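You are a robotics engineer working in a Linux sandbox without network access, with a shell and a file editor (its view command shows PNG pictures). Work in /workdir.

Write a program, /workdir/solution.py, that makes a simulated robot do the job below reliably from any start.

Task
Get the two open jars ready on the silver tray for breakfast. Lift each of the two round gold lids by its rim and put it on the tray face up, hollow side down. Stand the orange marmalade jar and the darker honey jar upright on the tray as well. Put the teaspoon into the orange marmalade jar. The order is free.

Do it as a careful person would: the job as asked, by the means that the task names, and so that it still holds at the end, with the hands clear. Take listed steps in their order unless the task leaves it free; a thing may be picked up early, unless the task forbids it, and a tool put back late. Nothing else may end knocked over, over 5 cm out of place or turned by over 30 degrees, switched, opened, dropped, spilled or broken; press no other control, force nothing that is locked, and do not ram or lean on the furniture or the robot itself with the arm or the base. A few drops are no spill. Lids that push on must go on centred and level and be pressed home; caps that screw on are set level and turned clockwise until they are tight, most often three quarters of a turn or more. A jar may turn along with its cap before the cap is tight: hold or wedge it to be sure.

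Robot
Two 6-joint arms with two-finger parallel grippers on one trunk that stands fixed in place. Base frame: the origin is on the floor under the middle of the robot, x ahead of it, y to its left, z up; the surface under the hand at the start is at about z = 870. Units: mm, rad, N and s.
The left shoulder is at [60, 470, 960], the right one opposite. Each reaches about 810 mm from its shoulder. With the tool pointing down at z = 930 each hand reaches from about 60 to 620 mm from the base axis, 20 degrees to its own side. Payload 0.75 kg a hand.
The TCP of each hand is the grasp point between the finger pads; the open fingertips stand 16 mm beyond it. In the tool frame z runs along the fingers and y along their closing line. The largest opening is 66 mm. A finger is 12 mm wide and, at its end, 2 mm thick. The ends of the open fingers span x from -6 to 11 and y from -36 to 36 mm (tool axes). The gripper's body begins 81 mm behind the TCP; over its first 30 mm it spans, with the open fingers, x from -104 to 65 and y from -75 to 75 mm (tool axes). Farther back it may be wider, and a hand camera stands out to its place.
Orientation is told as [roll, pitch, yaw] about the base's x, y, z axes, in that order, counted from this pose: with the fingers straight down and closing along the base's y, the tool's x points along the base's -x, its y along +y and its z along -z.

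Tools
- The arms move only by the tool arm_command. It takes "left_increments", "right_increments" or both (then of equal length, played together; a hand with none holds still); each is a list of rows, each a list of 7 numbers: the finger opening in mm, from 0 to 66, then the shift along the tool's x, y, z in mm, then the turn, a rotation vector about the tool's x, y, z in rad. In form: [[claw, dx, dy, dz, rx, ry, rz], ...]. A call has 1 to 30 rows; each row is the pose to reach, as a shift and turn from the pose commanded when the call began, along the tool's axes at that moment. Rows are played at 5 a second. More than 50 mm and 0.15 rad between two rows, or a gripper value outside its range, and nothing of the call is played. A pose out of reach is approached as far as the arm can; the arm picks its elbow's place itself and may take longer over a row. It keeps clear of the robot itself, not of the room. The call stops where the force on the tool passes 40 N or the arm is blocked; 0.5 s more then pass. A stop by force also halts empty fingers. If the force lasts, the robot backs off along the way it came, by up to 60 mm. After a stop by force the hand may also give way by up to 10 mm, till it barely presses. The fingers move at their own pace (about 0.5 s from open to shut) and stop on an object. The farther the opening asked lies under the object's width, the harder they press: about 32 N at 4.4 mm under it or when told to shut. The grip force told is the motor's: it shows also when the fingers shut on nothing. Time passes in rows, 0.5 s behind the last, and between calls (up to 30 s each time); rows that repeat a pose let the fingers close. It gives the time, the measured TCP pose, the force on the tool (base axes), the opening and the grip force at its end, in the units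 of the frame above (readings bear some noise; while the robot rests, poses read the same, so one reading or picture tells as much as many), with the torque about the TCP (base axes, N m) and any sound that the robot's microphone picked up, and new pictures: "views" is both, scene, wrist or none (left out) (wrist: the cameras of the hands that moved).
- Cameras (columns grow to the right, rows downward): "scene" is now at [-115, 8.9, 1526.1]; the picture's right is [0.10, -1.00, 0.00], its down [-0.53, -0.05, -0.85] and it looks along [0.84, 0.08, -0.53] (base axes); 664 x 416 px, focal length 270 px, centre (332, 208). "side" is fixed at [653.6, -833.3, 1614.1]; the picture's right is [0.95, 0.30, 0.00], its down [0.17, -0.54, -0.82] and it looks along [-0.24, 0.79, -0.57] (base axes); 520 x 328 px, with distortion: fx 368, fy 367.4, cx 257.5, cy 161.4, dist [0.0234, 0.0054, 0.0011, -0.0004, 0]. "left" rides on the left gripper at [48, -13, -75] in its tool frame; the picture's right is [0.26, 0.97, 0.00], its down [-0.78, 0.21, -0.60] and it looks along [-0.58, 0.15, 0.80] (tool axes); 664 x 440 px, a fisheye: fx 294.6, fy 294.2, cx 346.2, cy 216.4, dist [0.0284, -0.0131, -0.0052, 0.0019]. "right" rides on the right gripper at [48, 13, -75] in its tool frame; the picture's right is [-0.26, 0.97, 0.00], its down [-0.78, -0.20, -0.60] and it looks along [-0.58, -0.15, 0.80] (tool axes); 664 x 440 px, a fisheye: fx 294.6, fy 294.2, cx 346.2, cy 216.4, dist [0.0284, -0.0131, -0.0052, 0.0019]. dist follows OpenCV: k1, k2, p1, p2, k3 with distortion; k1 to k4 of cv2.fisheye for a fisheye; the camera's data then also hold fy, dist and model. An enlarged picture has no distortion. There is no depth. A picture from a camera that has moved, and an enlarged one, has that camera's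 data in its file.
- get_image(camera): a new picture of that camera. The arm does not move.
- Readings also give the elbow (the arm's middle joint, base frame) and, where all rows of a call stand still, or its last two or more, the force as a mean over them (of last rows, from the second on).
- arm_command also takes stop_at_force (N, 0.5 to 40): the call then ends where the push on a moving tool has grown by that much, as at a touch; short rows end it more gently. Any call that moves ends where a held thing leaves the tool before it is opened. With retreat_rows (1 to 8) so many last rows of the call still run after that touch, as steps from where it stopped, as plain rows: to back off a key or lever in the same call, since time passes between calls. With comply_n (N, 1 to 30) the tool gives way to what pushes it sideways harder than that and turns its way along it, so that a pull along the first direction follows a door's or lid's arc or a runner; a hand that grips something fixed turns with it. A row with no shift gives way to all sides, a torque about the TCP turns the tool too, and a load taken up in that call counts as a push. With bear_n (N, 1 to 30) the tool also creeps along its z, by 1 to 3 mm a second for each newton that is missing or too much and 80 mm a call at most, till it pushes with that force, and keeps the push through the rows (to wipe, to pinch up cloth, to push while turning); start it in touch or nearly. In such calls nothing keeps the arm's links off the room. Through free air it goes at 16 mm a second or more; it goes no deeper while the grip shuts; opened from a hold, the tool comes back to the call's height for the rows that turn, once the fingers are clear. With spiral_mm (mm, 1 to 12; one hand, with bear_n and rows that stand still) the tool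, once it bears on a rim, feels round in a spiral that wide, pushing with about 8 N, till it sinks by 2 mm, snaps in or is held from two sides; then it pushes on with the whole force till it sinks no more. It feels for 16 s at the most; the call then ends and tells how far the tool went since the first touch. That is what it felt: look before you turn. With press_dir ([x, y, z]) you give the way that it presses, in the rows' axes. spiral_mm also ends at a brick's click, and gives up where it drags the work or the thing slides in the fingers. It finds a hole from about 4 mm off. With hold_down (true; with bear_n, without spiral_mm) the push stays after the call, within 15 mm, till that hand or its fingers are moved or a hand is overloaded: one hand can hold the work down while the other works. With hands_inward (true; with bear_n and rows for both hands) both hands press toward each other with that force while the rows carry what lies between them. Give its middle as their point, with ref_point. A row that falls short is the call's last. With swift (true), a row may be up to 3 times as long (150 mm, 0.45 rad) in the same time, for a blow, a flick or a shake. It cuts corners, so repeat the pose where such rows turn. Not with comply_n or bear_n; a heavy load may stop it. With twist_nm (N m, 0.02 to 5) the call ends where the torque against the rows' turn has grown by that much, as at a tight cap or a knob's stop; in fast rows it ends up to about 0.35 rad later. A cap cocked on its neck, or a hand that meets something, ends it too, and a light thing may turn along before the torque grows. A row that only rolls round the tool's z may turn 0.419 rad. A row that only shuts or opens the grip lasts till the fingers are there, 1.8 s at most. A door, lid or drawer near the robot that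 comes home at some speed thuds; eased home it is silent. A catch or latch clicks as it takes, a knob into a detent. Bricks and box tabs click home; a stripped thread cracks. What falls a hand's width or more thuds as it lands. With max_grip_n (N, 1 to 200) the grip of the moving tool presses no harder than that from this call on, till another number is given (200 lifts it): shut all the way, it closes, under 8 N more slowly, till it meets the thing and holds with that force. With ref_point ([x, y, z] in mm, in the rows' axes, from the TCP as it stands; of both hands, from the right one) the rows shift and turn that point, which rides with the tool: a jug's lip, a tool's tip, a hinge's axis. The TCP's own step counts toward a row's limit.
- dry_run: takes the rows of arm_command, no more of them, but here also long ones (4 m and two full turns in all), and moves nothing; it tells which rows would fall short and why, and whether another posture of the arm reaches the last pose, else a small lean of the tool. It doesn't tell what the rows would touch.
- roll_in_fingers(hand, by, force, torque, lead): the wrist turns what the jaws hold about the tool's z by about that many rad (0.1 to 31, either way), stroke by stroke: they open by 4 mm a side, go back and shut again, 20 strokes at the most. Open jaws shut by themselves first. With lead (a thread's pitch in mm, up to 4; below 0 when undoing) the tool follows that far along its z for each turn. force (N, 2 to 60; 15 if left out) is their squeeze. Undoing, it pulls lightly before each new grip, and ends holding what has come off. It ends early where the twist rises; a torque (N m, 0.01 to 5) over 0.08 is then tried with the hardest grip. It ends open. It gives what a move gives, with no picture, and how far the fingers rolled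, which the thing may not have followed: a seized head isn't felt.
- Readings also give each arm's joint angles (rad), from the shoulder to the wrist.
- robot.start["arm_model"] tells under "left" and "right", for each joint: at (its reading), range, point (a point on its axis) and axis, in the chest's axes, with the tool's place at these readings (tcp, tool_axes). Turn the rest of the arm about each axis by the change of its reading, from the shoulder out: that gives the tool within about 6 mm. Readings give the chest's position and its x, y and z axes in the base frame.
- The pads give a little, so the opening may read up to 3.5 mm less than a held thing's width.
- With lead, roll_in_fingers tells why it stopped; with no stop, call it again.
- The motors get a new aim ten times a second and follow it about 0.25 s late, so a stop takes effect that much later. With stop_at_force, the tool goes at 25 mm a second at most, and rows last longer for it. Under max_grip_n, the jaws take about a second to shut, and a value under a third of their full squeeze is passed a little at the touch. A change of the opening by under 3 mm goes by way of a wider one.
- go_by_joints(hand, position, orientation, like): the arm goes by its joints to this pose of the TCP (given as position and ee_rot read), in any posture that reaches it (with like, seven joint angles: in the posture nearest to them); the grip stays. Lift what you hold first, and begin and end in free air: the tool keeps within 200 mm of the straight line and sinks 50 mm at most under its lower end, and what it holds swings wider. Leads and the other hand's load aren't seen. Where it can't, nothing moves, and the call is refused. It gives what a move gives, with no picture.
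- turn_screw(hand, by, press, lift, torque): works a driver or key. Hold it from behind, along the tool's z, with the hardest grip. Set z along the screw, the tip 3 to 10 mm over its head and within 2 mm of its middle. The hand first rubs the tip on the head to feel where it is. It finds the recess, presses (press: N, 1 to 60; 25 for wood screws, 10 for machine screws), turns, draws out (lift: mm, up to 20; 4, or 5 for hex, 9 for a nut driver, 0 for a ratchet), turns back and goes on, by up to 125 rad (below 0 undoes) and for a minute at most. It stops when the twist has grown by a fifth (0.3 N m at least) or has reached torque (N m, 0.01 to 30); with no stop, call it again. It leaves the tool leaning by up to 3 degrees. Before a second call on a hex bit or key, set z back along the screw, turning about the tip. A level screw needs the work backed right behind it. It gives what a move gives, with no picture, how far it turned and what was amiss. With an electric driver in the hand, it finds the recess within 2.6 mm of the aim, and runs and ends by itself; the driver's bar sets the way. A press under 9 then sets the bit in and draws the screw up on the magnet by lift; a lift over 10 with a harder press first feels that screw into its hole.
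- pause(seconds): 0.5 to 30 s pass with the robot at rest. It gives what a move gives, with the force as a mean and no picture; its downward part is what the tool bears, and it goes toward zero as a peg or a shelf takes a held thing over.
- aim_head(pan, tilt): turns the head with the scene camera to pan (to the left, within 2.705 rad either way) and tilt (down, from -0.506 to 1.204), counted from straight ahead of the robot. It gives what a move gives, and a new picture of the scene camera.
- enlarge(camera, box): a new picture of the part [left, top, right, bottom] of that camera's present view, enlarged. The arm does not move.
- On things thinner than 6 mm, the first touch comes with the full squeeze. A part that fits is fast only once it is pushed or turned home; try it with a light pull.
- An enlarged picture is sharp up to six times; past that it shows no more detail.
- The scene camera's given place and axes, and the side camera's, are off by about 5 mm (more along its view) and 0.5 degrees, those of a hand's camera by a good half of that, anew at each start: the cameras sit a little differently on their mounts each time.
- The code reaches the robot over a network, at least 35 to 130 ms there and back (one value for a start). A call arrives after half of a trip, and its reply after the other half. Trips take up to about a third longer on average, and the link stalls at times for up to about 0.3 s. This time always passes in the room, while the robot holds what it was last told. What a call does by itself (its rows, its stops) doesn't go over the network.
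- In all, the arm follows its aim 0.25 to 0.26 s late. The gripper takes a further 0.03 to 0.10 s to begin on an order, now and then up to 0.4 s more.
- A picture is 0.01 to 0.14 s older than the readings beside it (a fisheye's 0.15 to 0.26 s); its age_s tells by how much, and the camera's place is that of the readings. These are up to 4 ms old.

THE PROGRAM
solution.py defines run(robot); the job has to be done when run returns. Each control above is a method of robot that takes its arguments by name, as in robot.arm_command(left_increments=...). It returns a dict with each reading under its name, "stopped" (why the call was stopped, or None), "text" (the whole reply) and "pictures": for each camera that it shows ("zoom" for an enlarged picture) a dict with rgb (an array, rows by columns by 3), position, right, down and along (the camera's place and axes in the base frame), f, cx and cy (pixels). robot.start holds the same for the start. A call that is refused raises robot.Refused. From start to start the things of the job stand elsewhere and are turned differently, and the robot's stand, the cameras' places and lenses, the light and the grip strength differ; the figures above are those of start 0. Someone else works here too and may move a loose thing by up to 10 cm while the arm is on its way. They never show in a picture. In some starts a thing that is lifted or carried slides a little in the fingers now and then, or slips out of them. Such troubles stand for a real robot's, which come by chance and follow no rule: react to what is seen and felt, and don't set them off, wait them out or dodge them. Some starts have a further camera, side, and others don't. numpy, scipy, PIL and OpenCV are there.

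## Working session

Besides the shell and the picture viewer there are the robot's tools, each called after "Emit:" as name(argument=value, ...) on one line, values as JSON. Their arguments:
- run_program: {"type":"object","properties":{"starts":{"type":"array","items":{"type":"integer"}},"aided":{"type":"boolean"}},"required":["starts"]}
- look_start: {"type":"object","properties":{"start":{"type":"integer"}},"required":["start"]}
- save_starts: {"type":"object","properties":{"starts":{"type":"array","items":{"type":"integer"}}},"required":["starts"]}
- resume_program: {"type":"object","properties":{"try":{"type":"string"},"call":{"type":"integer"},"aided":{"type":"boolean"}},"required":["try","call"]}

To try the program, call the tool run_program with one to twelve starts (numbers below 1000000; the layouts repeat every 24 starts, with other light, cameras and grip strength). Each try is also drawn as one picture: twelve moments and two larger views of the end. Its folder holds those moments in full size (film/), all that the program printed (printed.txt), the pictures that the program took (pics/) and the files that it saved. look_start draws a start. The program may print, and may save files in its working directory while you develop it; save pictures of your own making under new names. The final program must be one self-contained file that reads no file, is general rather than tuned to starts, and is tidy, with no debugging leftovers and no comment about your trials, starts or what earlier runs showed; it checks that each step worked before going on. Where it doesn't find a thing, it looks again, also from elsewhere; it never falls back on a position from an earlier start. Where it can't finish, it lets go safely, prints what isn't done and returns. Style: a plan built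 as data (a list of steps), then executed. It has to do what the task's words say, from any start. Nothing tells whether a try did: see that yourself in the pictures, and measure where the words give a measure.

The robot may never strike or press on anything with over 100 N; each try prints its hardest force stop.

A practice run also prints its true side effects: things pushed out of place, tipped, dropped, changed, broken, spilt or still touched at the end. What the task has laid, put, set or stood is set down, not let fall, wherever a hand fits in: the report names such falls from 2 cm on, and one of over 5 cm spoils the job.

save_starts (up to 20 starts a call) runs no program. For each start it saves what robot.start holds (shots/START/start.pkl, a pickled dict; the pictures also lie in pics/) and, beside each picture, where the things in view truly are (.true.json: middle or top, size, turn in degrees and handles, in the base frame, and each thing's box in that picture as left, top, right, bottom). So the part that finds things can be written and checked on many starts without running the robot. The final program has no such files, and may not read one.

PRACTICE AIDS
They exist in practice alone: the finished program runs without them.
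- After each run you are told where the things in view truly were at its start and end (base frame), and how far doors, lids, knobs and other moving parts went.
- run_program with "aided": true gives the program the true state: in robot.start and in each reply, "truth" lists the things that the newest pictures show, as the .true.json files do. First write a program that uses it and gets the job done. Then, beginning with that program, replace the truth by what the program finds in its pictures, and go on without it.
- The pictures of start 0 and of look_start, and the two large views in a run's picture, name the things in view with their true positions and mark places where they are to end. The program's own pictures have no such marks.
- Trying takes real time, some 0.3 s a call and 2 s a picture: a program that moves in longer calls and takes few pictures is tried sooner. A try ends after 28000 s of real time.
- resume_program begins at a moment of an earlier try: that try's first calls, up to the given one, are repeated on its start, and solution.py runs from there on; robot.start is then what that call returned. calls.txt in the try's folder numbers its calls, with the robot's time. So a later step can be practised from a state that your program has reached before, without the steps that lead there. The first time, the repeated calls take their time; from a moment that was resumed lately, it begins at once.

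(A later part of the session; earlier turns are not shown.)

```bash
cd /workdir && cat src/c_view.py src/d_shapes.py
```

```text
# ---------------------------------------------------------------- pictures

class View:
    """A picture together with the camera that took it."""

    def __init__(self, picture, pose=None):
        self.rgb = picture["rgb"].astype(np.float32)
        self.size = np.array(self.rgb.shape[1::-1])
        self.focal = np.array([picture["f"], picture.get("fy", picture["f"])])
        self.middle = np.array([picture["cx"], picture["cy"]])
        self.model, self.dist = picture.get("model"), picture.get("dist")
        axes = np.stack([picture["right"], picture["down"], picture["along"]], axis=1)
        self.pose = pose or Pose(np.array(picture["position"], float), Rotation.from_matrix(axes).as_matrix())
        self.usable = np.ones(self.rgb.shape[:2], np.float32)
        if self.model == "fisheye":
            self.usable = cv2.erode((self.rgb.max(axis=2) > 8).astype(np.float32), np.ones((5, 5)))

    def pixels(self, points):
        seen = self.pose.local(points)
        off = np.maximum(np.hypot(seen[..., 0], seen[..., 1]), 1e-9)
        angle = np.minimum(np.arctan2(off, seen[..., 2]), 1.45)
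        if self.model == "fisheye":
            radius = angle * np.polyval([*self.dist[::-1], 1.0], angle ** 2)
        else:
            radius = np.tan(angle)
            if self.model == "radial":
                radius = radius * np.polyval([*self.dist[1::-1], 1.0], np.minimum(radius, 1.5) ** 2)
        return self.middle + self.focal * seen[..., :2] * (radius / off)[..., None]

    def scale(self, point):
        """Pixels per mm at that point."""
        return self.focal[0] / np.linalg.norm(point - self.pose.at)

    def shows(self, point, margin=0):
        pixel = self.pixels(point)
        return bool(np.all(pixel >= margin) and np.all(pixel < self.size - margin))


def sample(image, pixels):
    """Values at pixels (rows x columns x 2); zero outside the picture."""
    return cv2.remap(image, pixels.astype(np.float32), None, cv2.INTER_LINEAR)


def blurred(image, sigma):
    return cv2.GaussianBlur(image, (0, 0), sigma)


def slopes(image):
    return cv2.Sobel(image, cv2.CV_32F, 1, 0, scale=0.125), cv2.Sobel(image, cv2.CV_32F, 0, 1, scale=0.125)


def disc(radius):
    return cv2.getStructuringElement(cv2.MORPH_ELLIPSE, (2 * int(radius) + 1,) * 2)


def ramp(values, low, high):
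    return np.clip((values - low) / (high - low), 0, 1).astype(np.float32)


def in_picture(view, points, outward):
    """Pixels of outline points and the outline's normals there."""
    pixels = view.pixels(points)
    return pixels, unit(view.pixels(points + 0.2 * outward) - pixels)


def seek(view, mask, outline, pose, shifts, blur):
    """Of the shifted poses, the one whose outline lies best on the mask's edge, with its score."""
    points, outward = outline(pose, view.pose.at)
    normals = in_picture(view, points, outward)[1]
    slope_x, slope_y = (s * view.usable for s in slopes(blurred(mask, blur)))
    pixels = view.pixels(points + shifts[:, None])
    fall = -(sample(slope_x, pixels) * normals[:, 0] + sample(slope_y, pixels) * normals[:, 1])
    scores = fall.mean(axis=1) * blur * 2.5
    return pose.shifted(shifts[scores.argmax()]), scores.max()


def match(view, mask, pattern, poses, shifts):
    """Of the poses, each with all the shifts, the one whose pattern agrees best with the mask, with its score."""
    points, weights = pattern
    scores = np.array([sample(mask, view.pixels(pose.place(points) + shifts[:, None])) @ weights for pose in poses])
    which, shift = np.unravel_index(scores.argmax(), scores.shape)
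    return poses[which].shifted(shifts[shift]), scores.max()


@dataclass
class Fit:
    pose: Pose
    support: float      # the part of the visible outline that lies on an edge
    visible: float      # the part of the outline that the picture shows


def fit(view, mask, outline, start, expected, pivot, spread, reach=6.0, swell=0.0):
    """Moves a rigid outline from start onto the mask's edge.

    spread holds the standard deviations of its shift and its turn about pivot from the expected
    pose; reach and swell (by how much the mask is wider than the thing) are in pixels.
    """
    pose, spread = start, np.maximum(np.asarray(spread, float), 1e-5)
    for width in (reach / 2, reach / 3, reach / 5, 0.9, 0.7):
        width = max(width, 0.7)
        points, outward = outline(pose, view.pose.at)
        pixels, normals = in_picture(view, points, outward)
        motions = [np.broadcast_to(axis, points.shape) for axis in np.eye(3)]
        motions += [np.cross(axis, points - pivot) for axis in np.eye(3)]
        jacobian = np.stack([((view.pixels(points + 1e-3 * m) - pixels) * normals).sum(1) * 1e3 for m in motions], 1)
        offsets = np.arange(-np.ceil(3.5 * width), np.ceil(3.5 * width) + 0.1, 0.5)
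        probes = pixels[:, None] + (offsets + swell)[:, None] * normals[:, None]
        usable = sample(view.usable, probes).min(axis=1) > 0.99
        fall = np.maximum(-np.gradient(sample(mask, probes), axis=1), 0) * usable[:, None]
        rotation = turn_of(pose.axes @ expected.axes.T)
        so_far = np.r_[pose.at - expected.turned(rotation, pivot).at, rotation]
        step, weight = np.zeros(6), np.zeros(len(points))
        for _ in range(6):
            near = fall * np.exp(-0.5 * ((offsets - (jacobian @ step)[:, None]) / width) ** 2)
            total = near.sum(axis=1) + 1e-6
            wanted, weight = near @ offsets / total, total / (total + 0.3)
            weighted = jacobian.T * weight * (30 / len(points) / width ** 2)
            step = np.linalg.solve(weighted @ jacobian + np.diag(spread ** -2), weighted @ wanted - so_far / spread ** 2)
        pose = pose.turned(step[3:], pivot).shifted(step[:3])
    return Fit(pose, float((weight > 0.35).sum() / max(usable.sum(), 1)), float(usable.mean()))


def grid(*spans):
    """All shifts on a grid; each span is (direction, half length, step)."""
    lines = [np.outer(np.arange(-np.floor(half / step), np.floor(half / step) + 1) * step, way) for way, half, step in spans]
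    return np.array([sum(parts) for parts in itertools.product(*lines)])


def curve_outline(points, tangents, eye):
    """Outline of a curve that runs anticlockwise round a thing as seen from eye."""
    return points, unit(np.cross(tangents, eye - points))


# ---------------------------------------------------------------- the shapes of things

def along(line, spacing):
    """Evenly spaced points on a polyline."""
    lengths = np.r_[0, np.cumsum(np.linalg.norm(np.diff(line, axis=0), axis=1))]
    places = np.arange(spacing / 2, lengths[-1], spacing)
    return np.stack([np.interp(places, lengths, column) for column in line.T], axis=1)


class Round:
    """A solid of revolution, given by (radius, height) from its foot to its top."""

    def __init__(self, profile):
        self.profile = np.array([(0, profile[0][1]), *profile, (0, profile[-1][1])], float)
        self.radius, self.height = self.profile.max(axis=0)
        self.rings = np.vstack([along(self.profile[1:-1], 2.0), profile])
        core = grid((AHEAD, 0.6 * self.radius, 0.3 * self.radius), (LEFT, 0.6 * self.radius, 0.6 * self.radius))
        self.core = np.vstack([core + UP * part * self.height for part in (0.2, 0.45, 0.7)])

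    def outline(self, pose, eye):
        seen_from = pose.local(eye)
        low, high = self.profile[:-1], self.profile[1:]
        outward, upward = (high - low)[:, 1], (low - high)[:, 0]
        facing = outward * low[:, 0] + upward * (low[:, 1] - seen_from[2])
        grazing = np.arccos(np.clip(facing / np.maximum(outward * np.hypot(*seen_from[:2]), 1e-6), -1, 1))
        path = np.vstack([np.linspace((*corner, a), (*corner, b), 16)
                          for corner, a, b in zip(high, grazing, grazing[1:])])
        radius, height, angle = path.T
        half = np.stack([radius * np.cos(angle), radius * np.sin(angle), height], axis=1)
        line = along(np.vstack([half, half[::-1] * [1, -1, 1]]), 2.0) @ about_z(heading(seen_from)).T
        rays = line - seen_from
        crossing = (self.rings[:, 1] - seen_from[2]) / np.where(np.abs(rays[:, 2:]) < 1e-3, 1e-3, rays[:, 2:])
        off_axis = np.linalg.norm(seen_from[:2] + crossing[..., None] * rays[:, None, :2], axis=2)
        free = (off_axis > self.rings[:, 0] - 0.3).all(axis=1)
        tangents = np.roll(line, -1, axis=0) - np.roll(line, 1, axis=0)
        return curve_outline(pose.place(line[free]), tangents[free] @ pose.axes.T, eye)


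def spoon_pattern():
    """Points on the teaspoon (weights above 0) and round it (below 0); x runs toward the bowl."""
    way, half, height = np.array([(-70, 3, 2), (-66, 4.7, 2), (-35, 4, 2), (-15, 3.3, 5), (5, 2.7, 9), (18, 2.6, 11),
                                  (28, 9.5, 10), (43, 14.5, 9), (58, 12.3, 10), (70, 2, 11)]).T
    x = np.arange(-68.0, 69.0, 4.0)
    half, z = np.interp(x, way, half), np.interp(x, way, height)
    on = np.vstack([np.stack([x, part * half, z], axis=1) for part in (-0.7, 0, 0.7)])
    beside = np.vstack([np.stack([x, side * (half + 6), z], axis=1) for side in (-1, 1)])
    beyond = np.array([(side * end, y, 6.5 + 4.5 * side) for side in (-1, 1) for end in (74, 77, 80) for y in (-3, 3)])
    off = np.vstack([beside, beyond])
    return np.vstack([on, off]), np.r_[np.full(len(on), 1 / len(on)), np.full(len(off), -1 / len(off))]


def tray_pattern():
    """Points on the tray's rim (weights above 0) and to both sides of it (below 0)."""
    corners = np.array([(1, 1), (-1, 1), (-1, -1), (1, -1), (1, 1)])
    rims = [along(np.c_[corners * (TRAY_HALF - inset), np.full(5, 3)], 20.0) for inset in (0, 12, 38, -24)]
    weights = [np.full(len(rim), sign * 0.5 / len(rim)) for rim, sign in zip(rims, (1, 1, -1, -1))]
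    return np.vstack(rims), np.concatenate(weights)


TRAY_HALF, TRAY_HEIGHT, TRAY_WALL, TRAY_FLOOR = np.array([195.0, 135.0]), 18.0, 17.0, 4.0
TRAY_PATTERN, SPOON_PATTERN = tray_pattern(), spoon_pattern()
HANDLE, NECK, BOWL, TIP = np.array([(-43.0, 0, 0), (20, 0, 9), (43, 0, 9), (70, 0, 11)])
CUP_SHAPE = Round([(27, 0), (39, 138)])
LID_SHAPE = Round([(28.9, 0), (28.9, 12), (28.3, 13.4), (27, 14)])
MARMALADE_SHAPE = Round([(31, 0), (34.5, 2), (36, 6), (36, 69), (34.5, 75), (28, 85), (29, 87), (27.4, 89.5),
                         (27.4, 95), (28, 97), (28, 100), (27, 103)])
HONEY_SHAPE = Round([(30, 0), (33.5, 2), (35, 6), (35, 62), (33.5, 68), (27, 78), (28.2, 80), (26.2, 82.5),
                     (26.2, 88), (26.8, 90), (26.8, 93), (26, 96)])


def finger_outline(opening):
    """The edges of the two fingertips as the hand's camera sees them."""
    edge = np.array([(11.3, 7.6, 0), (8.3, 0, 16), (-2.0, 0, 16), (-10.5, 2.1, -10)]) + (0, opening / 2, 0)
    parts = np.linspace(0.15, 0.85, 10)[:, None]
    points = np.vstack([a + parts * (b - a) for a, b in zip(edge, edge[1:])])
    tangents = np.repeat(np.diff(edge, axis=0), len(parts), axis=0)
    points, tangents = np.vstack([points, points * [1, -1, 1]]), np.vstack([tangents, tangents * [-1, 1, -1]])
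    return lambda pose, eye: curve_outline(pose.place(points), tangents @ pose.axes.T, eye)


# ---------------------------------------------------------------- telling things from the counter

def balanced(view, centre):
    """The picture with its colours divided by that of the counter around centre."""
    ring = grid(((1, 0, 0), 160, 10), ((0, 1, 0), 160, 10)) + (centre[0], centre[1], TABLE)
    colours = sample(view.rgb, view.pixels(ring)[None])[0]
    light = colours.mean(axis=1)
    plain = (light > 0.6 * np.percentile(light, 95)) & (np.ptp(colours, axis=1) < 0.4 * light)
    return view.rgb / (np.median(colours[plain], axis=0) if plain.any() else np.full(3, 140, np.float32))


def warmth(colours):
    """Near 0 for the counter and for steel, over 0.3 for gold, orange and red."""
    return (colours[..., 0] - colours[..., 2]) / (colours[..., 0] + colours[..., 2] + 0.12)


def edginess(colours):
    """Relative change of colour from pixel to pixel."""
    smooth = blurred(colours, 0.6)
    slope_x, slope_y = slopes(smooth)
    return np.sqrt((slope_x ** 2 + slope_y ** 2).mean(axis=2)) / (0.5 + 0.5 * smooth.mean(axis=2))


def yellowness(colours):
    """Of a warm colour: 0 for red, 1 for yellow."""
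    return (colours[..., 1] - colours[..., 2]) / np.maximum(colours[..., 0] - colours[..., 2], 0.02)


def gold(colours):
    return ramp(warmth(colours), 0.08, 0.32) * ramp(yellowness(colours), 0.45, 0.58)


def orange(colours):
    tint = ramp(-np.abs(yellowness(colours) - 0.35), -0.2, -0.13)
    return ramp(warmth(colours), 0.2, 0.35) * tint * ramp(colours[..., 0], 0.55, 0.75)


def amber(colours):
    return ramp(warmth(colours), 0.12, 0.25) * ramp(yellowness(colours), 0.55, 0.4) * ramp(colours[..., 0], 0.8, 0.6)


def scarlet(colours):
    return ramp(warmth(colours), 0.35, 0.55) * ramp(yellowness(colours), 0.22, 0.14)


def solid_mask(colours, gap):
    """Whatever is coloured or has sharp edges, with gaps of that many pixels closed."""
    mask = np.maximum(ramp(warmth(colours), 0.1, 0.35), ramp(edginess(colours), 0.02, 0.07))
    return cv2.morphologyEx(mask, cv2.MORPH_CLOSE, disc(gap))


def steel_mask(colours):
    """Cutlery mirrors the room in sharp, colourless streaks."""
    streaks = np.maximum(ramp(edginess(colours), 0.03, 0.16), ramp(colours.mean(axis=2), 1.2, 1.5))
    return cv2.morphologyEx(streaks, cv2.MORPH_CLOSE, disc(2)) * ramp(-warmth(colours), -0.3, -0.15)


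def changed(before, after):
    """What the later view shows that the earlier one does not, give or take a few pixels."""
    old, new = blurred(before.rgb, 1.0), blurred(after.rgb, 1.0)
    old *= np.median((new + 1) / (old + 1), axis=(0, 1))
    excess = np.maximum(cv2.erode(old, disc(3)) - new, new - cv2.dilate(old, disc(3))).max(axis=2)
    return cv2.morphologyEx(ramp(excess / (old.mean(axis=2) + 30), 0.04, 0.15), cv2.MORPH_CLOSE, disc(4))


def finger_mask(view):
    grey = view.rgb.mean(axis=2)
    return ramp(-grey / np.percentile(grey[60:200, 220:460], 75), -0.95, -0.2)


def past_fingers(view):
    """The part of the picture that the fingers leave free."""
    fingers = ramp(finger_mask(view), 0.6, 0.8) * ramp(-warmth(view.rgb / 255), -0.25, -0.15)
    return 1 - cv2.dilate(fingers, disc(2))
```

```bash
cd /workdir && cat src/e_find.py; cat dev/log.py; cat dev/sum.py; cat dev/dips.py
```

```text
# ---------------------------------------------------------------- finding things

@dataclass(frozen=True, eq=False)
class Kind:
    """A kind of round thing: how it looks and how it is taken."""
    shape: Round
    colour: callable
    cover: float                # the least part of it that shows this colour
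    glass: bool = False
    hold: tuple = (0.0, 0.0)    # the height at which it is gripped, and how far that lies beyond the TCP
    pitches: tuple = ()         # leans of the tool, in degrees, the best first
    approach: tuple = ()        # stations on the way in, as (back, up) from the grasp
    lift: float = 0.0           # how high it is carried


LID_WAYS = (9.5, 11.0), (25, 35, 12, 45), ((120, 180), (34, 72), (14, 32), (7, 17)), 36.0
JAR_WAYS = (45, 55, 65, 35, 75), ((150, 120), (100, 60), (55, 30), (33, 18)), 40.0
LID = Kind(LID_SHAPE, gold, 0.65, False, *LID_WAYS)
MARMALADE = Kind(MARMALADE_SHAPE, orange, 0.33, True, (99.0, 6.0), *JAR_WAYS)
HONEY = Kind(HONEY_SHAPE, amber, 0.28, True, (92.0, 6.0), *JAR_WAYS)
CUP = Kind(CUP_SHAPE, scarlet, 0.7)

TRAY, SPOON, MARMALADE_JAR, LIDS = "tray", "teaspoon", "marmalade jar", ("first lid", "second lid")
KINDS = {"cup": CUP, MARMALADE_JAR: MARMALADE, "honey jar": HONEY, **dict.fromkeys(LIDS, LID)}
TO_MOVE = tuple(name for name, kind in KINDS.items() if kind.pitches)
WORK_MIDDLE, WORK_HALF = np.array([600.0, 0.0, TABLE]), np.array([360.0, 780.0])


def silhouette(view, points, margin):
    """The part of the picture that these points span, widened by margin mm."""
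    hull = cv2.convexHull(np.clip(view.pixels(points), -5000, 5000).round().astype(np.int32))
    region = cv2.fillConvexPoly(np.zeros(view.rgb.shape[:2], np.float32), hull, 1)
    return cv2.dilate(region, disc(margin * view.scale(points.mean(axis=0))))


def outline_mask(view, colours, kind, at):
    if kind.glass:
        return solid_mask(colours, np.clip(4 * view.scale(at), 2, 4))
    return cv2.morphologyEx(kind.colour(colours), cv2.MORPH_CLOSE, disc(np.clip(2 * view.scale(at), 1, 3)))


def find_round(view, colours, kind):
    """Where a thing of that kind stands, or None. What is hidden counts for less than its colour would."""
    core = kind.shape.core
    tint = blurred(kind.colour(colours) * view.usable + 0.7 * kind.cover * (1 - view.usable), 0.8)
    places = grid((AHEAD, WORK_HALF[0], 8), (LEFT, WORK_HALF[1], 8))
    pose, cover = match(view, tint, (core, np.full(len(core), 1 / len(core))), [upright(WORK_MIDDLE)], places)
    DEBUG.append(round(float(cover),2))
    if cover < kind.cover:
        return None
    mask, toward = outline_mask(view, colours, kind, pose.at), level(heading(pose.at - view.pose.at))
    shifts = grid((toward, 12 + 0.45 * kind.shape.height, 3), (np.cross(UP, toward), 24, 3))
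    pose = seek(view, mask, kind.shape.outline, pose, shifts, 1.5)[0]
    found = fit(view, mask, kind.shape.outline, pose, pose, pose.at, [8, 8, 0, 0, 0, 0], 4, 1.0 * kind.glass)
    DEBUG.append('/%.2f/%.1f'%(found.support,found.visible))
    return found.pose if kind is CUP or (found.visible > 0.5 and found.support > 0.5) else None


def sweep(view, mask, pattern, cell, yaws):
    """Poses on the counter at which a flat pattern agrees with the mask, to within a cell, the best first."""
    points, weights = pattern
    x, y = (np.arange(-half, half + 1, cell) for half in WORK_HALF + 100)
    places = WORK_MIDDLE + np.stack([*np.meshgrid(x, y, indexing="ij"), np.zeros((len(x), len(y)))], axis=2)
    layout = sample(mask, view.pixels(places + points[:, 2].mean() * UP))
    half = int(np.linalg.norm(points, axis=1).max() / cell) + 2
    best, best_yaw = np.full(layout.shape, -1.0), np.zeros(layout.shape)
    for yaw in yaws:
        kernel = np.zeros((2 * half + 1,) * 2, np.float32)
        np.add.at(kernel, tuple((half + (points @ about_z(yaw).T)[:, :2] / cell).round().astype(int).T), weights)
        scores = cv2.filter2D(layout, -1, kernel, borderType=cv2.BORDER_CONSTANT)
        best_yaw[scores > best] = yaw
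        best = np.maximum(best, scores)
    while True:
        peak = np.unravel_index(best.argmax(), best.shape)
        yield upright(places[peak], best_yaw[peak])
        best[apart(places, places[peak]) < 80] = -1


def spun(pose, half, step):
    """The pose turned about its own upright by all angles on a grid."""
    return [pose.times(upright((0, 0, 0), angle)) for angle in np.arange(-half, half + step / 2, step)]


def find_tray(view, colours):
    edges = blurred(ramp(edginess(colours), 0.02, 0.08) * view.usable, max(3 * view.scale(WORK_MIDDLE), 0.7))
    rough = next(sweep(view, edges, TRAY_PATTERN, 6, np.radians(np.arange(0, 180, 3))))
    pose, score = match(view, edges, TRAY_PATTERN, spun(rough, 0.04, 0.008), grid((AHEAD, 8, 2), (LEFT, 8, 2)))
    DEBUG.append(round(float(score),2))
    return pose if score > (0.38 if view.model == "fisheye" else 0.3) else None


def is_spoon(view, colours, steel, pose):
    """Unlike an edge, the teaspoon has a wide bowl and an end, and the same light surface all round it."""
    def values(image, points):
        return sample(image, view.pixels(pose.place(points))[None])[0]

    bowl = values(steel, BOWL + grid((AHEAD, 10, 5), (LEFT, 10, 5))).mean()
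    goes_on = min(values(steel, (end, 0, 5) + grid((LEFT, 12, 2))).max() for end in (-88, 88))
    around = values(colours, SPOON_PATTERN[0][SPOON_PATTERN[1] < 0] * (1.08, 1.25, 1)).mean(axis=1)
    plain = (np.abs(around / max(np.median(around), 0.6) - 1) < 0.2).mean()
    DEBUG.append('%.2f/%.2f/%.2f'%(bowl,goes_on,plain))
    return bowl > 0.8 and goes_on < 0.72 and plain > 0.68


def find_lying_spoon(view, colours):
    """The teaspoon, if it lies where the counter is seen steeply enough."""
    steel = blurred(steel_mask(colours), 0.7)
    circle = view.pose.at + (view.pose.at[2] - TABLE) * (1.5 * level(np.arange(0, 6.3, 0.1)) - UP)
    steep = silhouette(view, np.clip(circle, WORK_MIDDLE - [*WORK_HALF, 0], WORK_MIDDLE + [*WORK_HALF, 0]), 0)
    mask = steel * view.usable * steep
    for rough in itertools.islice(sweep(view, mask, SPOON_PATTERN, 2.5, np.radians(np.arange(0, 360, 5))), 8):
        poses = spun(rough, 0.09, 0.03) + spun(rough.times(upright((0, 0, 0), np.pi)), 0.09, 0.03)
        pose, score = match(view, steel * view.usable, SPOON_PATTERN, poses, grid((AHEAD, 10, 2), (LEFT, 10, 2)))
        if score > 0.52 and is_spoon(view, colours, steel, pose):
            return pose
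    return None


def handle_shows(view, colours, jar):
    """Whether a thin stick, unlike what lies to both sides of it, stands out of the jar."""
    toward = level(heading(jar.at - view.pose.at))
    across, heights = np.cross(UP, toward), np.arange(-14.0, 15.0, 2.0)[:, None]
    middles = jar.at + 118 * UP + grid((across, 33, 1.5), (toward, 30, 10))
    sticks = np.vstack([middles[:, None] + heights * (UP + lean * across) for lean in np.arange(-0.5, 0.6, 0.1)])
    left, middle, right = (sample(blurred(colours, 0.7), view.pixels(sticks + side * across)) for side in (8, 0, -8))
    contrast = np.maximum(middle - np.maximum(left, right), np.minimum(left, right) - middle)
    score = np.percentile(contrast.max(axis=2), 25, axis=1).max()
    DEBUG.append('H%.2f'%score)
    return score > 0.22


def search(view, dipped):
    """The poses of the things that this view shows. A spoon that was dipped and shows in the jar gets the jar's pose."""
    colours, view, scene = balanced(view, WORK_MIDDLE), copy.copy(view), {}
    for name, kind in KINDS.items():
        scene[name] = find_round(view, colours, kind)
        if scene[name]:
            view.usable = view.usable * (1 - silhouette(view, kind.shape.outline(scene[name], view.pose.at)[0], 8))
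    scene[TRAY] = find_tray(view, colours)
    if scene[TRAY]:
        corners = np.array([(1, 1, 0), (-1, 1, 0), (-1, -1, 0), (1, -1, 0)])
        outer, inner = (scene[TRAY].place(corners * [*(TRAY_HALF - inset), 0] + 8 * UP) for inset in (-10, 26))
        view.usable = view.usable * (1 - silhouette(view, outer, 0) + silhouette(view, inner, 0))
    scene[SPOON] = find_lying_spoon(view, colours)
    if dipped and not scene[SPOON] and scene[MARMALADE_JAR] and handle_shows(view, colours, scene[MARMALADE_JAR]):
        scene[SPOON] = scene[MARMALADE_JAR]
    return {name: pose for name, pose in scene.items() if pose}


def named_like(seen, scene):
    """What was seen, with the two lids named as in the scene."""
    other = dict(zip(LIDS, LIDS[::-1]))
    swapped = {other.get(name, name): pose for name, pose in seen.items()}
    return max((seen, swapped), key=lambda one: sum(max(150 - apart(one[name].at, scene[name].at), 0)
                                                    for name in LIDS if name in one and name in scene))


def completed(scene, seen):
    """The scene plus what only another view has shown, set right by the nearest thing that both have."""
    seen = named_like(seen, scene)
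    shared = [name for name in seen if name in scene and apart(seen[name].at, scene[name].at) < 80]
    added = {}
    for name in set(seen) - set(scene):
        mark = min(shared, key=lambda other: apart(seen[other].at, seen[name].at), default=None)
        added[name] = seen[name].shifted(scene[mark].at - seen[mark].at) if mark else seen[name]
    return scene | added


# ---------------------------------------------------------------- development logging
import pickle, time, traceback
from PIL import Image
np.set_printoptions(precision=1, suppress=True, linewidth=200)
_log = open('log.txt', 'w')
DEBUG, _STATE, _DATA = [], dict(truth=None, calls=0, t=0, pics=0), []
def say(*a): print('%3d %5.0f' % (_STATE['calls'], _STATE['t']), *a, file=_log, flush=True)
def _draw(v, items, name):
    im = np.clip(v.rgb * 1.2, 0, 255).astype(np.uint8)
    for pts, col in items:
        for u in v.pixels(pts):
            if np.all(np.abs(u) < 5000): cv2.circle(im, (int(u[0] * 16), int(u[1] * 16)), 10, col, -1, cv2.LINE_AA, 4)
    cv2.putText(im, '%d %s' % (_STATE['calls'], name), (8, 22), 0, .7, (255, 255, 0), 2)
    Image.fromarray(im).save('v%03d.jpg' % _STATE['calls'], quality=88)
def _truth(name, near):
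    key = {'first lid': 'lid', 'second lid': 'lid', 'marmalade jar': 'orange marmalade jar', 'tray': 'baking tray'}.get(name, name)
    c = [t for t in _STATE['truth'] or [] if t['name'] == key]
    return min(c, key=lambda t: apart(np.array(t['centre']), near)) if c else None
def _tell(name, near):
    t = _truth(name, near)
    return 'true %s foot %s tilt %s yaw %s' % (t['centre'][:2], t['foot_top_z'], t['tilt'], t['yaw']) if t else ''
def LOG(what, *a):
    if what == 'sight':
        name, view, found, cover, hand, expected = a
        say(' sight', name, 'sup %.2f vis %.2f cov %.2f' % (found.support, found.visible, cover), 'at', found.pose.at, 'moved', found.pose.at - expected.at,
            'tilt', np.degrees(found.pose.axes[:2, 2] @ about_z(bearing(hand.hand, found.pose.at))[:2, :2]), 'mount %.2f' % hand.mount_support, _tell(name, found.pose.at))
        if KINDS[name].glass: pickle.dump(dict(name=name, rgb=cv2.imencode('.png', view.rgb.astype(np.uint8))[1], cam=(view.focal, view.middle, view.dist), view=(view.pose.at, view.pose.axes), tool=(hand.pose.at, hand.pose.axes), expected=(expected.at, expected.axes), found=(found.pose.at, found.pose.axes), support=found.support), open('s%03d.pkl' % _STATE['calls'], 'wb'))
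        _draw(view, [(KINDS[name].shape.outline(found.pose, view.pose.at)[0], (0, 255, 0))], name)
    elif what == 'spoon':
        view, pose, score, hand, expected = a
        say(' spoon', '%.2f' % score, pose.at, 'moved', pose.at - expected.at, 'yaw %.1f' % np.degrees(heading(pose.axes[:, 0])), _tell(SPOON, pose.at))
        _draw(view, [(pose.place(SPOON_PATTERN[0][SPOON_PATTERN[1] < 0]), (0, 255, 0))], 'spoon')
    elif what == 'pair':
        empty, view, hand, held, score = a
        pickle.dump(dict(a=empty.rgb.astype(np.uint8), b=view.rgb.astype(np.uint8), cam=(view.focal, view.middle, view.dist), pa=(empty.pose.at, empty.pose.axes), pb=(view.pose.at, view.pose.axes), tool=(hand.pose.at, hand.pose.axes), hand=hand.hand, truth=dict(_STATE.get('all', {}))), open('p%03d.pkl' % _STATE['calls'], 'wb'))
        _draw(view, [(hand.pose.times(held).place(SPOON_PATTERN[0][SPOON_PATTERN[1] < 0]), (0, 255, 0))], 'pair'); say('  pair %.2f tilt %.0f' % (score, np.degrees(np.arcsin(-hand.pose.times(held).axes[2, 0]))), held.place(HANDLE), _tell(SPOON, hand.pose.at))
    elif what == 'below':
        view, surface, share, area = a
        say('  below %.2f area %d' % (share, area)); _draw(view, [(surface, (0, 255, 0))], 'below %.2f' % share)
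    elif what == 'at':
        tag, hand, goal = a
        if 'gripped' in tag: _STATE['gripped'] = True
        say(' ', tag, 'err', (hand.pose.at - goal.at) @ about_z(bearing(hand.hand, goal.at)), 'deg', np.degrees(turn_of(hand.pose.axes @ goal.axes.T) @ about_z(bearing(hand.hand, goal.at))),
            'w %.1f' % hand.width, 'F', np.array(_STATE['reply'][hand.hand + '_contact_force']) @ about_z(bearing(hand.hand, goal.at)), 'q', hand.joints.round(2).tolist())
    elif what == 'look':
        hand, tag = a
        if LOOKS or tag == 'spoon left': _draw(hand.look(), [], tag)
        name = _STATE['step'].name
        say('  look', tag, _tell(name, hand.pose.at))
    elif what == 'scene':
        sc = a[0]; out = []
        for n, p in sc.items():
            t = _truth(n, p.at); out.append('%s %s%s' % (n[:3], p.at[:2].round(), '%s' % (p.at - t['centre'])[:2].round() if t else ''))
        say('scene', *out, *DEBUG); DEBUG.clear()
    elif what == 'step':
        s = _STATE['step'] = a[0]; _STATE['gripped'] = False
        say('STEP', s.name, s.hand, round(np.degrees(s.pitch)), s.skew, s.draw, s.spot)
    else:
        say(what, *a)
def _note_truth(truth):
    _STATE['truth'] = truth; T = _STATE.setdefault('all', {})
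    for t in truth:
        if 'size' not in t: continue
        n = t['name']
        if n == 'lid': n = 'lid%d' % (t['size'][0] > 60.5)
        mine = _STATE.get('step') and {'first lid': 'lid', 'second lid': 'lid', MARMALADE_JAR: 'orange marmalade jar'}.get(_STATE['step'].name, _STATE['step'].name) == t['name'] and _STATE.get('gripped')
        if n in T and not mine and (np.linalg.norm(np.subtract(T[n]['centre'], t['centre'])) > 4 or abs(T[n]['tilt'] - t['tilt']) > 4):
            say('MOVED', n, T[n]['centre'], '->', t['centre'], 'yaw', T[n]['yaw'], '->', t['yaw'], 'tilt', t['tilt'])
        T[n] = t
class _Spy:
    def __init__(self, robot): self._robot, self.start, self.Refused = robot, robot.start, robot.Refused
    def __getattr__(self, name):
        def call(**k):
            r = getattr(self._robot, name)(**k)
            _STATE['reply'] = r; _STATE['calls'] += 1; _STATE['t'] = r.get('t', _STATE['t'])
            if r.get('truth'): _note_truth(r['truth'])
            if r.get('stopped'): say('STOPPED', r['stopped'])
            for line in r['text'].split('\n'):
                if 'sound' in line or 'heard' in line: say('SOUND', line)
            return r
        return call
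_play = Arm.play
_joints = open('joints.txt', 'w')
def _logged_play(self, aims, **options):
    try: _play(self, aims, **options)
    finally:
        f = lambda v: ' '.join('%5d' % round(x * 1000) for x in v)
        print(_STATE['calls'], self.hand[0], 'n%2d' % len(aims), 'q', f(self.joints), '| lag', f(self.joints - joints_for(self.hand, aims[-1])), '| z %.1f' % self.pose.at[2], 'F', np.array(_STATE['reply'][self.hand + '_contact_force']) @ about_z(self.joints[0]), file=_joints, flush=True)
Arm.play = _logged_play
_head_view = head_view
def head_view(robot, pan):
    view = _head_view(robot, pan)
    Image.fromarray(view.rgb.astype(np.uint8)).save('h%03d.png' % _STATE['calls'])
    pickle.dump(dict(at=view.pose.at, axes=view.pose.axes, f=view.focal, c=view.middle, truth=dict(_STATE.get('all', {}))), open('h%03d.pkl' % _STATE['calls'], 'wb'))
    return view
_run = run
LOOKS = False
def run(robot):
    if robot.start.get('truth'): _note_truth(robot.start['truth'])
    spy = _Spy(robot)
    if 'left' not in robot.start.get('pictures', {}):
        spy.start = {**robot.start, 'pictures': {h: robot.get_image(camera=h)['pictures'][h] for h in HANDS}}
        _init = Arm.__init__
        def init(self, *a):
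            _init(self, *a); self.aim = resting(self.hand, 0.5)
        Arm.__init__ = init
    try: _run(spy)
    except Exception: say(traceback.format_exc()); print(traceback.format_exc()[-300:])
import sys,glob,re
for r in sorted(glob.glob('/workdir/runs/'+sys.argv[1]+'*'),key=lambda r:int(r.split('start')[1])):
    L=open(r+'/log.txt').read().split('\n')
    steps=[l.split('STEP ')[1].split() for l in L if 'STEP' in l]
    print(r.split('/')[-1],'t',L[-2].split()[1] if L[-2].strip() else '?',' '.join(s[0][:3]+(s[2][0] if s[0]!='teaspoon' else s[1][0]).upper() for s in steps))
    for l in L:
        if re.search('TROUBLE|STOPPED|SOUND|Error|MOVED|NOTE',l): print('    ',l[:int(sys.argv[2]) if len(sys.argv)>2 else 150])
import sys,glob,re,numpy as np
np.set_printoptions(precision=0,suppress=True,sign=' ')
for r in sorted(sum((glob.glob('/workdir/runs/%s_start*'%a) for a in sys.argv[1:]),[]),key=lambda r:(r.split('/')[-1][:3],int(r.split('start')[1]))):
    L=open(r+'/log.txt').read().split('\n'); out=[]
    def tr(l):
        m=re.search(r'true \[(\S+), (\S+)\] foot \[(\S+), (\S+)\] tilt (\S+) yaw (\S+)',l); return np.array([float(x) for x in m.groups()]) if m else None
    indip=False
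    for l in L:
        if 'STEP' in l: indip='teaspoon' in l; hand=l.split()[4]
        if not indip: continue
        if 'sight marm' in l and tr(l) is not None:
            jar=tr(l); tilt=re.search(r'tilt (\[.*?\])',l)[1]; b=np.arctan2(jar[1]-(470 if hand=='left' else -470),jar[0]-60); R=np.array([[np.cos(b),-np.sin(b)],[np.sin(b),np.cos(b)]])
        if ('pair' in l or 'look dip' in l) and tr(l) is not None:
            t=tr(l); d=np.array([np.cos(np.radians(t[5])),np.sin(np.radians(t[5]))])*np.cos(np.radians(t[4]))
            k=len(out) if 'pair' not in l else 0
            if 'pair' in l: out=[]; pair=(re.findall(r'pair (\S+) tilt (\S+)',l) or [('-','-')])[0]
            out.append((t[:2]+d*[70,70,43,20][k]-jar[:2])@R); lean=np.degrees(np.arcsin(d@R))
        if 'dip err' in l: q=re.search(r'q (\[.*\])',l)[1]; q=eval(q); qs=(qs if len(out)>1 else [])+[q[4]]
    if out: print(r.split('/')[-1].ljust(12),hand[0],'tw%+d'%np.sign(q[5]),'r%d'%np.hypot(jar[0]-60,jar[1]-(470 if hand=='left' else -470)),'pair',*pair,'lean',lean,'jt',tilt.ljust(11),'offs',*out,'bend',qs)
```

```bash
cd /workdir && grep -n "STEP teaspoon" runs/039_start69/log.txt | head -1; awk '/STEP teaspoon/{f=1} f' runs/039_start69/log.txt | cut -c1-210 | head -120
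```

```text
60:128   234 STEP teaspoon left -8 0.0 0.0 None
128   234 STEP teaspoon left -8 0.0 0.0 None
131   247  sight marmalade jar sup 0.97 vis 0.83 cov 0.72 at [620.3 108.1 875.1] moved [-4.1  8.2  5.1] tilt [ 0.9 -0.2] mount 1.00 true [620.0, 105.0] foot [874.0, 977.0] tilt 0 yaw -77.0
133   249  sight marmalade jar sup 0.90 vis 0.96 cov 0.76 at [620.3 109.7 874.4] moved [ 0.   1.6 -0.7] tilt [ 1.  -0.1] mount 1.00 true [620.0, 105.0] foot [874.0, 977.0] tilt 0 yaw -77.0
138   258  spoon 0.79 [402.5  73.5 870. ] moved [ 0. 11.  0.] yaw 113.4 true [405.0, 68.0] foot [870.0, 884.0] tilt 0 yaw 115.0
139   260 MOVED teaspoon [405.0, 68.0, 877.0] -> [327.0, 1.0, 877.0] yaw 115.0 -> 104.0 tilt 18
140   260  spoon 0.00 [389.5  60.5 860. ] moved [-13. -13. -10.] yaw 104.0 true [327.0, 1.0] foot [866.0, 889.0] tilt 18 yaw 104.0
143   265   look spoon left true [327.0, 1.0] foot [866.0, 889.0] tilt 18 yaw 104.0
143   265 TROUBLE the left hand does not see the teaspoon where it was
149   276 scene sec [543. 154.][ 1. -5.] tea [322.  -4.][-4. -6.] hon [630. -57.][ 4. -6.] cup [884.  93.] fir [542. -68.][ 2. -6.] mar [624. 100.][ 4. -5.] tra [588.  44.][-7. -7.] 0.98 /0.86/1.0 0.63 /0.70/1.
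149   276 STEP teaspoon left -8 0.0 0.0 None
152   288  sight marmalade jar sup 0.93 vis 0.87 cov 0.73 at [620.4 109.2 875. ] moved [-4.   9.3  5. ] tilt [ 1.1 -0.1] mount 1.00 true [620.0, 105.0] foot [874.0, 977.0] tilt 0 yaw -77.0
154   289  sight marmalade jar sup 0.93 vis 0.92 cov 0.82 at [620.4 109.2 874.7] moved [ 0.  -0.  -0.3] tilt [ 1. -0.] mount 1.00 true [620.0, 105.0] foot [874.0, 977.0] tilt 0 yaw -77.0
159   299  spoon 0.81 [326.5   5.5 868. ] moved [ 4. 10. -2.] yaw 101.7 true [327.0, 1.0] foot [866.0, 889.0] tilt 18 yaw 104.0
161   301  spoon 0.80 [326.5   7.5 868. ] moved [0. 2. 0.] yaw 103.4 true [327.0, 1.0] foot [866.0, 889.0] tilt 18 yaw 104.0
167   310   touch [  1.5  -2.2  -7.4 -10.3 -10.3 -10.3]
169   312 MOVED teaspoon [327.0, 1.0, 877.0] -> [325.0, 0.0, 881.0] yaw 104.0 -> 113.0 tilt 90
169   312   spoon gripped err [2.3 0.4 8.3] deg [ 0.3 -0.7 -0.6] w 1.6 F [0.5 0.2 0.3] q [-1.05, 0.75, 0.99, 0.05, 1.26, -2.88]
170   314   look spoon lifted true [325.0, 1.0] foot [886.0, 930.0] tilt 90 yaw 113.0
174   321   look spoon left true [300.0, -15.0] foot [867.0, 888.0] tilt 13 yaw 131.0
174   321 TROUBLE the teaspoon is not in the left hand
180   332 scene sec [543. 154.][ 1. -5.] tea [296. -20.][-4. -5.] hon [630. -57.][ 4. -6.] cup [884.  93.] fir [542. -68.][ 2. -6.] mar [624. 100.][ 4. -5.] tra [588.  44.][-7. -7.] 0.98 /0.84/1.0 0.63 /0.69/1.
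180   332 STEP teaspoon left -8 0.0 0.0 None
183   346  sight marmalade jar sup 0.99 vis 1.00 cov 0.78 at [620.4 108.2 875. ] moved [-4.   8.3  5. ] tilt [0.5 0.7] mount 1.00 true [620.0, 105.0] foot [874.0, 977.0] tilt 0 yaw -77.0
185   348  sight marmalade jar sup 0.97 vis 1.00 cov 0.77 at [621.3 106.6 874.8] moved [ 0.9 -1.6 -0.2] tilt [-0.6  1.3] mount 1.00 true [620.0, 105.0] foot [874.0, 977.0] tilt 0 yaw -77.0
190   357  spoon 0.67 [297.5 -10.  866. ] moved [ 2. 10. -4.] yaw 133.4 true [300.0, -15.0] foot [867.0, 888.0] tilt 13 yaw 131.0
192   359  spoon 0.77 [296.5  -8.  866. ] moved [-1.  2.  0.] yaw 134.3 true [300.0, -15.0] foot [867.0, 888.0] tilt 13 yaw 131.0
197   366   touch [-2.2 -3.4 -7.4 -8.5 -8.6]
199   368 MOVED teaspoon [300.0, -15.0, 877.0] -> [301.0, -14.0, 881.0] yaw 131.0 -> 124.0 tilt 87
199   368   spoon gripped err [ 1.1 -0.2  6.5] deg [-0.  -0.9 -0. ] w 1.7 F [13.5 -0.1  0.5] q [-1.11, 0.74, 1.02, -0.05, 1.23, 2.87]
200   371   look spoon lifted true [301.0, -14.0] foot [886.0, 930.0] tilt 87 yaw 124.0
204   377   look spoon left true [314.0, -8.0] foot [867.0, 888.0] tilt 13 yaw 117.0
204   377 TROUBLE the teaspoon is not in the left hand
210   392 scene sec [543. 154.][ 1. -5.] tea [310. -10.][-4. -2.] hon [630. -57.][ 4. -6.] cup [884.  93.] fir [542. -68.][ 2. -6.] mar [624. 100.][ 4. -5.] tra [588.  44.][-7. -7.] 0.98 /0.84/1.0 0.63 /0.70/1.
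210   392 STEP teaspoon left 0 0.0 0.0 None
213   405  sight marmalade jar sup 0.98 vis 1.00 cov 0.76 at [620.2 108.7 875. ] moved [-4.2  8.8  5. ] tilt [0.6 0.5] mount 1.00 true [620.0, 105.0] foot [874.0, 977.0] tilt 0 yaw -77.0
215   407  sight marmalade jar sup 0.98 vis 1.00 cov 0.78 at [620.5 108.4 874.3] moved [ 0.2 -0.3 -0.7] tilt [0.1 0.6] mount 1.00 true [620.0, 105.0] foot [874.0, 977.0] tilt 0 yaw -77.0
220   416  spoon 0.71 [311.5  -3.5 868. ] moved [ 1.  7. -2.] yaw 120.2 true [314.0, -8.0] foot [867.0, 888.0] tilt 13 yaw 117.0
224   423   look spoon left true [314.0, -8.0] foot [867.0, 888.0] tilt 13 yaw 117.0
224   423 TROUBLE the left arm fell short of its goal
230   435 scene sec [543. 154.][ 1. -5.] tea [310. -10.][-4. -2.] hon [630. -57.][ 4. -6.] cup [884.  93.] fir [542. -68.][ 2. -6.] mar [624. 100.][ 4. -5.] tra [588.  44.][-7. -7.] 0.98 /0.83/1.0 0.63 /0.72/1.
230   435 STEP teaspoon left -8 0.0 0.0 None
233   447  sight marmalade jar sup 0.94 vis 0.87 cov 0.73 at [620.4 108.7 874.7] moved [-4.   8.8  4.7] tilt [ 0.9 -0.1] mount 1.00 true [620.0, 105.0] foot [874.0, 977.0] tilt 0 yaw -77.0
235   448  sight marmalade jar sup 0.93 vis 0.93 cov 0.80 at [620.1 109.4 874.7] moved [-0.2  0.7 -0. ] tilt [ 1.  -0.1] mount 1.00 true [620.0, 105.0] foot [874.0, 977.0] tilt 0 yaw -77.0
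240   457  spoon 0.77 [311.5  -3.5 868. ] moved [ 1.  7. -2.] yaw 119.3 true [314.0, -8.0] foot [867.0, 888.0] tilt 13 yaw 117.0
244   464   look spoon left true [314.0, -8.0] foot [867.0, 888.0] tilt 13 yaw 117.0
244   464 TROUBLE the left arm fell short of its goal
250   476 scene sec [543. 154.][ 1. -5.] tea [310. -10.][-4. -2.] hon [630. -57.][ 4. -6.] cup [884.  93.] fir [542. -68.][ 2. -6.] mar [624. 100.][ 4. -5.] tra [588.  44.][-7. -7.] 0.98 /0.86/1.0 0.63 /0.70/1.
250   476 STEP teaspoon left 0 0.0 0.0 None
253   488  sight marmalade jar sup 0.97 vis 1.00 cov 0.74 at [620.6 109.9 875. ] moved [-3.8  9.9  5. ] tilt [ 0.8 -0.7] mount 1.00 true [620.0, 105.0] foot [874.0, 977.0] tilt 0 yaw -77.0
255   489  sight marmalade jar sup 0.98 vis 1.00 cov 0.74 at [621.1 109.4 874.6] moved [ 0.4 -0.4 -0.4] tilt [ 0.3 -0.4] mount 1.00 true [620.0, 105.0] foot [874.0, 977.0] tilt 0 yaw -77.0
260   499  spoon 0.71 [310.5  -2.5 866. ] moved [ 0.  8. -4.] yaw 120.2 true [314.0, -8.0] foot [867.0, 888.0] tilt 13 yaw 117.0
264   506   look spoon left true [314.0, -8.0] foot [867.0, 888.0] tilt 13 yaw 117.0
264   506 TROUBLE the left arm fell short of its goal
270   517 scene sec [543. 154.][ 1. -5.] tea [310. -12.][-4. -4.] hon [630. -57.][ 4. -6.] cup [884.  93.] fir [542. -68.][ 2. -6.] mar [624. 100.][ 4. -5.] tra [588.  44.][-7. -7.] 0.98 /0.84/1.0 0.63 /0.70/1.
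270   517 STEP teaspoon left -8 0.0 0.0 None
273   531  sight marmalade jar sup 0.99 vis 0.92 cov 0.77 at [620.5 107.2 875. ] moved [-3.9  7.3  5. ] tilt [0.3 1. ] mount 1.00 true [620.0, 105.0] foot [874.0, 977.0] tilt 0 yaw -77.0
275   533  sight marmalade jar sup 0.96 vis 1.00 cov 0.77 at [621.4 106.5 874.9] moved [ 0.9 -0.7 -0. ] tilt [-0.8  1.4] mount 1.00 true [620.0, 105.0] foot [874.0, 977.0] tilt 0 yaw -77.0
280   542  spoon 0.71 [311.5  -3.5 868. ] moved [ 1.  9. -2.] yaw 119.3 true [314.0, -8.0] foot [867.0, 888.0] tilt 13 yaw 117.0
282   545  spoon 0.76 [312.5  -2.5 868. ] moved [1. 1. 0.] yaw 120.2 true [314.0, -8.0] foot [867.0, 888.0] tilt 13 yaw 117.0
288   553   touch [ -0.7  -1.2  -4.7 -10.4 -10.6 -10.6]
290   556 MOVED teaspoon [314.0, -8.0, 877.0] -> [311.0, -11.0, 884.0] yaw 117.0 -> 118.0 tilt 87
290   556   spoon gripped err [-0.5 -0.4  3.7] deg [ 0.1 -0.5 -0.3] w 1.2 F [11.8 -0.5  0.5] q [-1.09, 0.75, 1.0, -0.03, 1.25, 2.99]
291   558   look spoon lifted true [311.0, -11.0] foot [887.0, 937.0] tilt 87 yaw 118.0
295   565   look spoon left true [338.0, -3.0] foot [866.0, 889.0] tilt 18 yaw 118.0
295   565 TROUBLE the teaspoon is not in the left hand
301   579 scene sec [543. 154.][ 1. -5.] tea [333.  -8.][-5. -4.] hon [630. -57.][ 4. -6.] cup [884.  93.] fir [542. -68.][ 2. -6.] mar [624. 100.][ 4. -5.] tra [588.  44.][-7. -7.] 0.98 /0.86/1.0 0.63 /0.70/1.
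301   579 STEP teaspoon left -8 0.0 0.0 None
304   591  sight marmalade jar sup 0.91 vis 0.88 cov 0.74 at [620.4 109.1 874.8] moved [-4.   9.1  4.8] tilt [0.9 0. ] mount 1.00 true [620.0, 105.0] foot [874.0, 977.0] tilt 0 yaw -77.0
306   592  sight marmalade jar sup 0.90 vis 1.00 cov 0.80 at [620.2 109.  875.2] moved [-0.2 -0.1  0.4] tilt [0.8 0.2] mount 1.00 true [620.0, 105.0] foot [874.0, 977.0] tilt 0 yaw -77.0
311   601  spoon 0.79 [336.    3.5 866. ] moved [ 3. 11. -4.] yaw 114.3 true [338.0, -3.0] foot [866.0, 889.0] tilt 18 yaw 118.0
313   604  spoon 0.75 [336.    5.5 866. ] moved [0. 2. 0.] yaw 115.2 true [338.0, -3.0] foot [866.0, 889.0] tilt 18 yaw 118.0
318   610   touch [-2.6 -3.1 -6.  -8.2 -8.4]
320   613 MOVED teaspoon [338.0, -3.0, 877.0] -> [337.0, -3.0, 883.0] yaw 118.0 -> 120.0 tilt 90
320   613   spoon gripped err [-0.4 -0.2  6.5] deg [ 0.1 -0.6 -0. ] w 1.4 F [-5.7  0.9  0. ] q [-1.03, 0.77, 0.96, 0.03, 1.26, -2.98]
321   615   look spoon lifted true [337.0, -4.0] foot [891.0, 938.0] tilt 90 yaw 121.0
325   621   look spoon left true [325.0, -15.0] foot [870.0, 884.0] tilt 0 yaw 131.0
325   621 TROUBLE the teaspoon is not in the left hand
331   632 scene sec [543. 154.][ 1. -5.] tea [320. -20.][-4. -5.] hon [630. -57.][ 4. -6.] cup [884.  93.] fir [542. -68.][ 2. -6.] mar [624. 100.][ 4. -5.] tra [588.  44.][-7. -7.] 0.98 /0.83/1.0 0.63 /0.70/1.
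331   632 STEP teaspoon left -8 0.0 0.0 None
334   647  sight marmalade jar sup 0.99 vis 0.93 cov 0.78 at [620.7 107.3 875.1] moved [-3.7  7.4  5.1] tilt [0.1 1. ] mount 1.00 true [620.0, 105.0] foot [874.0, 977.0] tilt 0 yaw -77.0
336   649  sight marmalade jar sup 0.96 vis 1.00 cov 0.77 at [621.8 106.4 875.2] moved [ 1.1 -0.9  0.1] tilt [-1.   1.4] mount 1.00 true [620.0, 105.0] foot [874.0, 977.0] tilt 0 yaw -77.0
341   658  spoon 0.64 [322.5  -9.  868. ] moved [ 2. 11. -2.] yaw 133.4 true [325.0, -15.0] foot [870.0, 884.0] tilt 0 yaw 131.0
343   660  spoon 0.67 [323.5 -10.  874. ] moved [ 1. -1.  6.] yaw 133.4 true [325.0, -15.0] foot [870.0, 884.0] tilt 0 yaw 131.0
350   670   touch [  4.7  -4.6  -6.2 -13.6 -14.7 -16.6 -16.6]
352   673   spoon gripped err [ 0.3 -1.2 -2.6] deg [-0.1 -0.6 -0.4] w 7.7 F [24.8 -1.9  3.4] q [-1.07, 0.81, 0.9, -0.04, 1.29, 2.92]
353   675   look spoon lifted true [325.0, -16.0] foot [899.0, 916.0] tilt 2 yaw 132.0
356   683   pair 1.29 tilt 70 [ 3.  0. 16.] true [654.0, 98.0] foot [1011.0, 1150.0] tilt 71 yaw 170.0
357   685   dip err [ 0.2 -1.1 -2.1] deg [ 0.1  0.4 -0.3] w 7.7 F [26.5  0.3  1.3] q [-0.54, 0.54, 1.2, 0.0, 0.09, 2.97]
357   685   look dip true [645.0, 102.0] foot [986.0, 1125.0] tilt 71 yaw 170.0
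358   685   below 0.79 area 1491
359   687   dip err [ 2.1  1.7 -0.7] deg [0.  0.1 0.1] w 7.7 F [22.3  0.1 -1.9] q [-0.55, 0.54, 1.31, 0.0, -0.03, 2.97]
359   687   look dip true [637.0, 103.0] foot [955.0, 1094.0] tilt 71 yaw 170.0
360   690   dip err [ 1.4 -0.5  1.8] deg [0.1 0.  0.1] w 7.7 F [ 3.3 -0.   6.1] q [-0.56, 0.6, 1.44, -0.0, -0.22, 2.97]
360   690   look dip true [627.0, 101.0] foot [888.0, 1028.0] tilt 71 yaw 170.0
365   698   look spoon left true [626.0, 100.0] foot [874.0, 1013.0] tilt 71 yaw 166.0
371   712 scene sec [543. 154.][ 1. -5.] tea [625. 100.][-1.  0.] hon [630. -57.][ 4. -6.] cup [884.  93.] fir [542. -68.][ 2. -6.] mar [625. 100.][ 5. -5.] tra [590.  44.][-5. -7.] 0.98 /0.82/1.0 0.63 /0.64/1.
```

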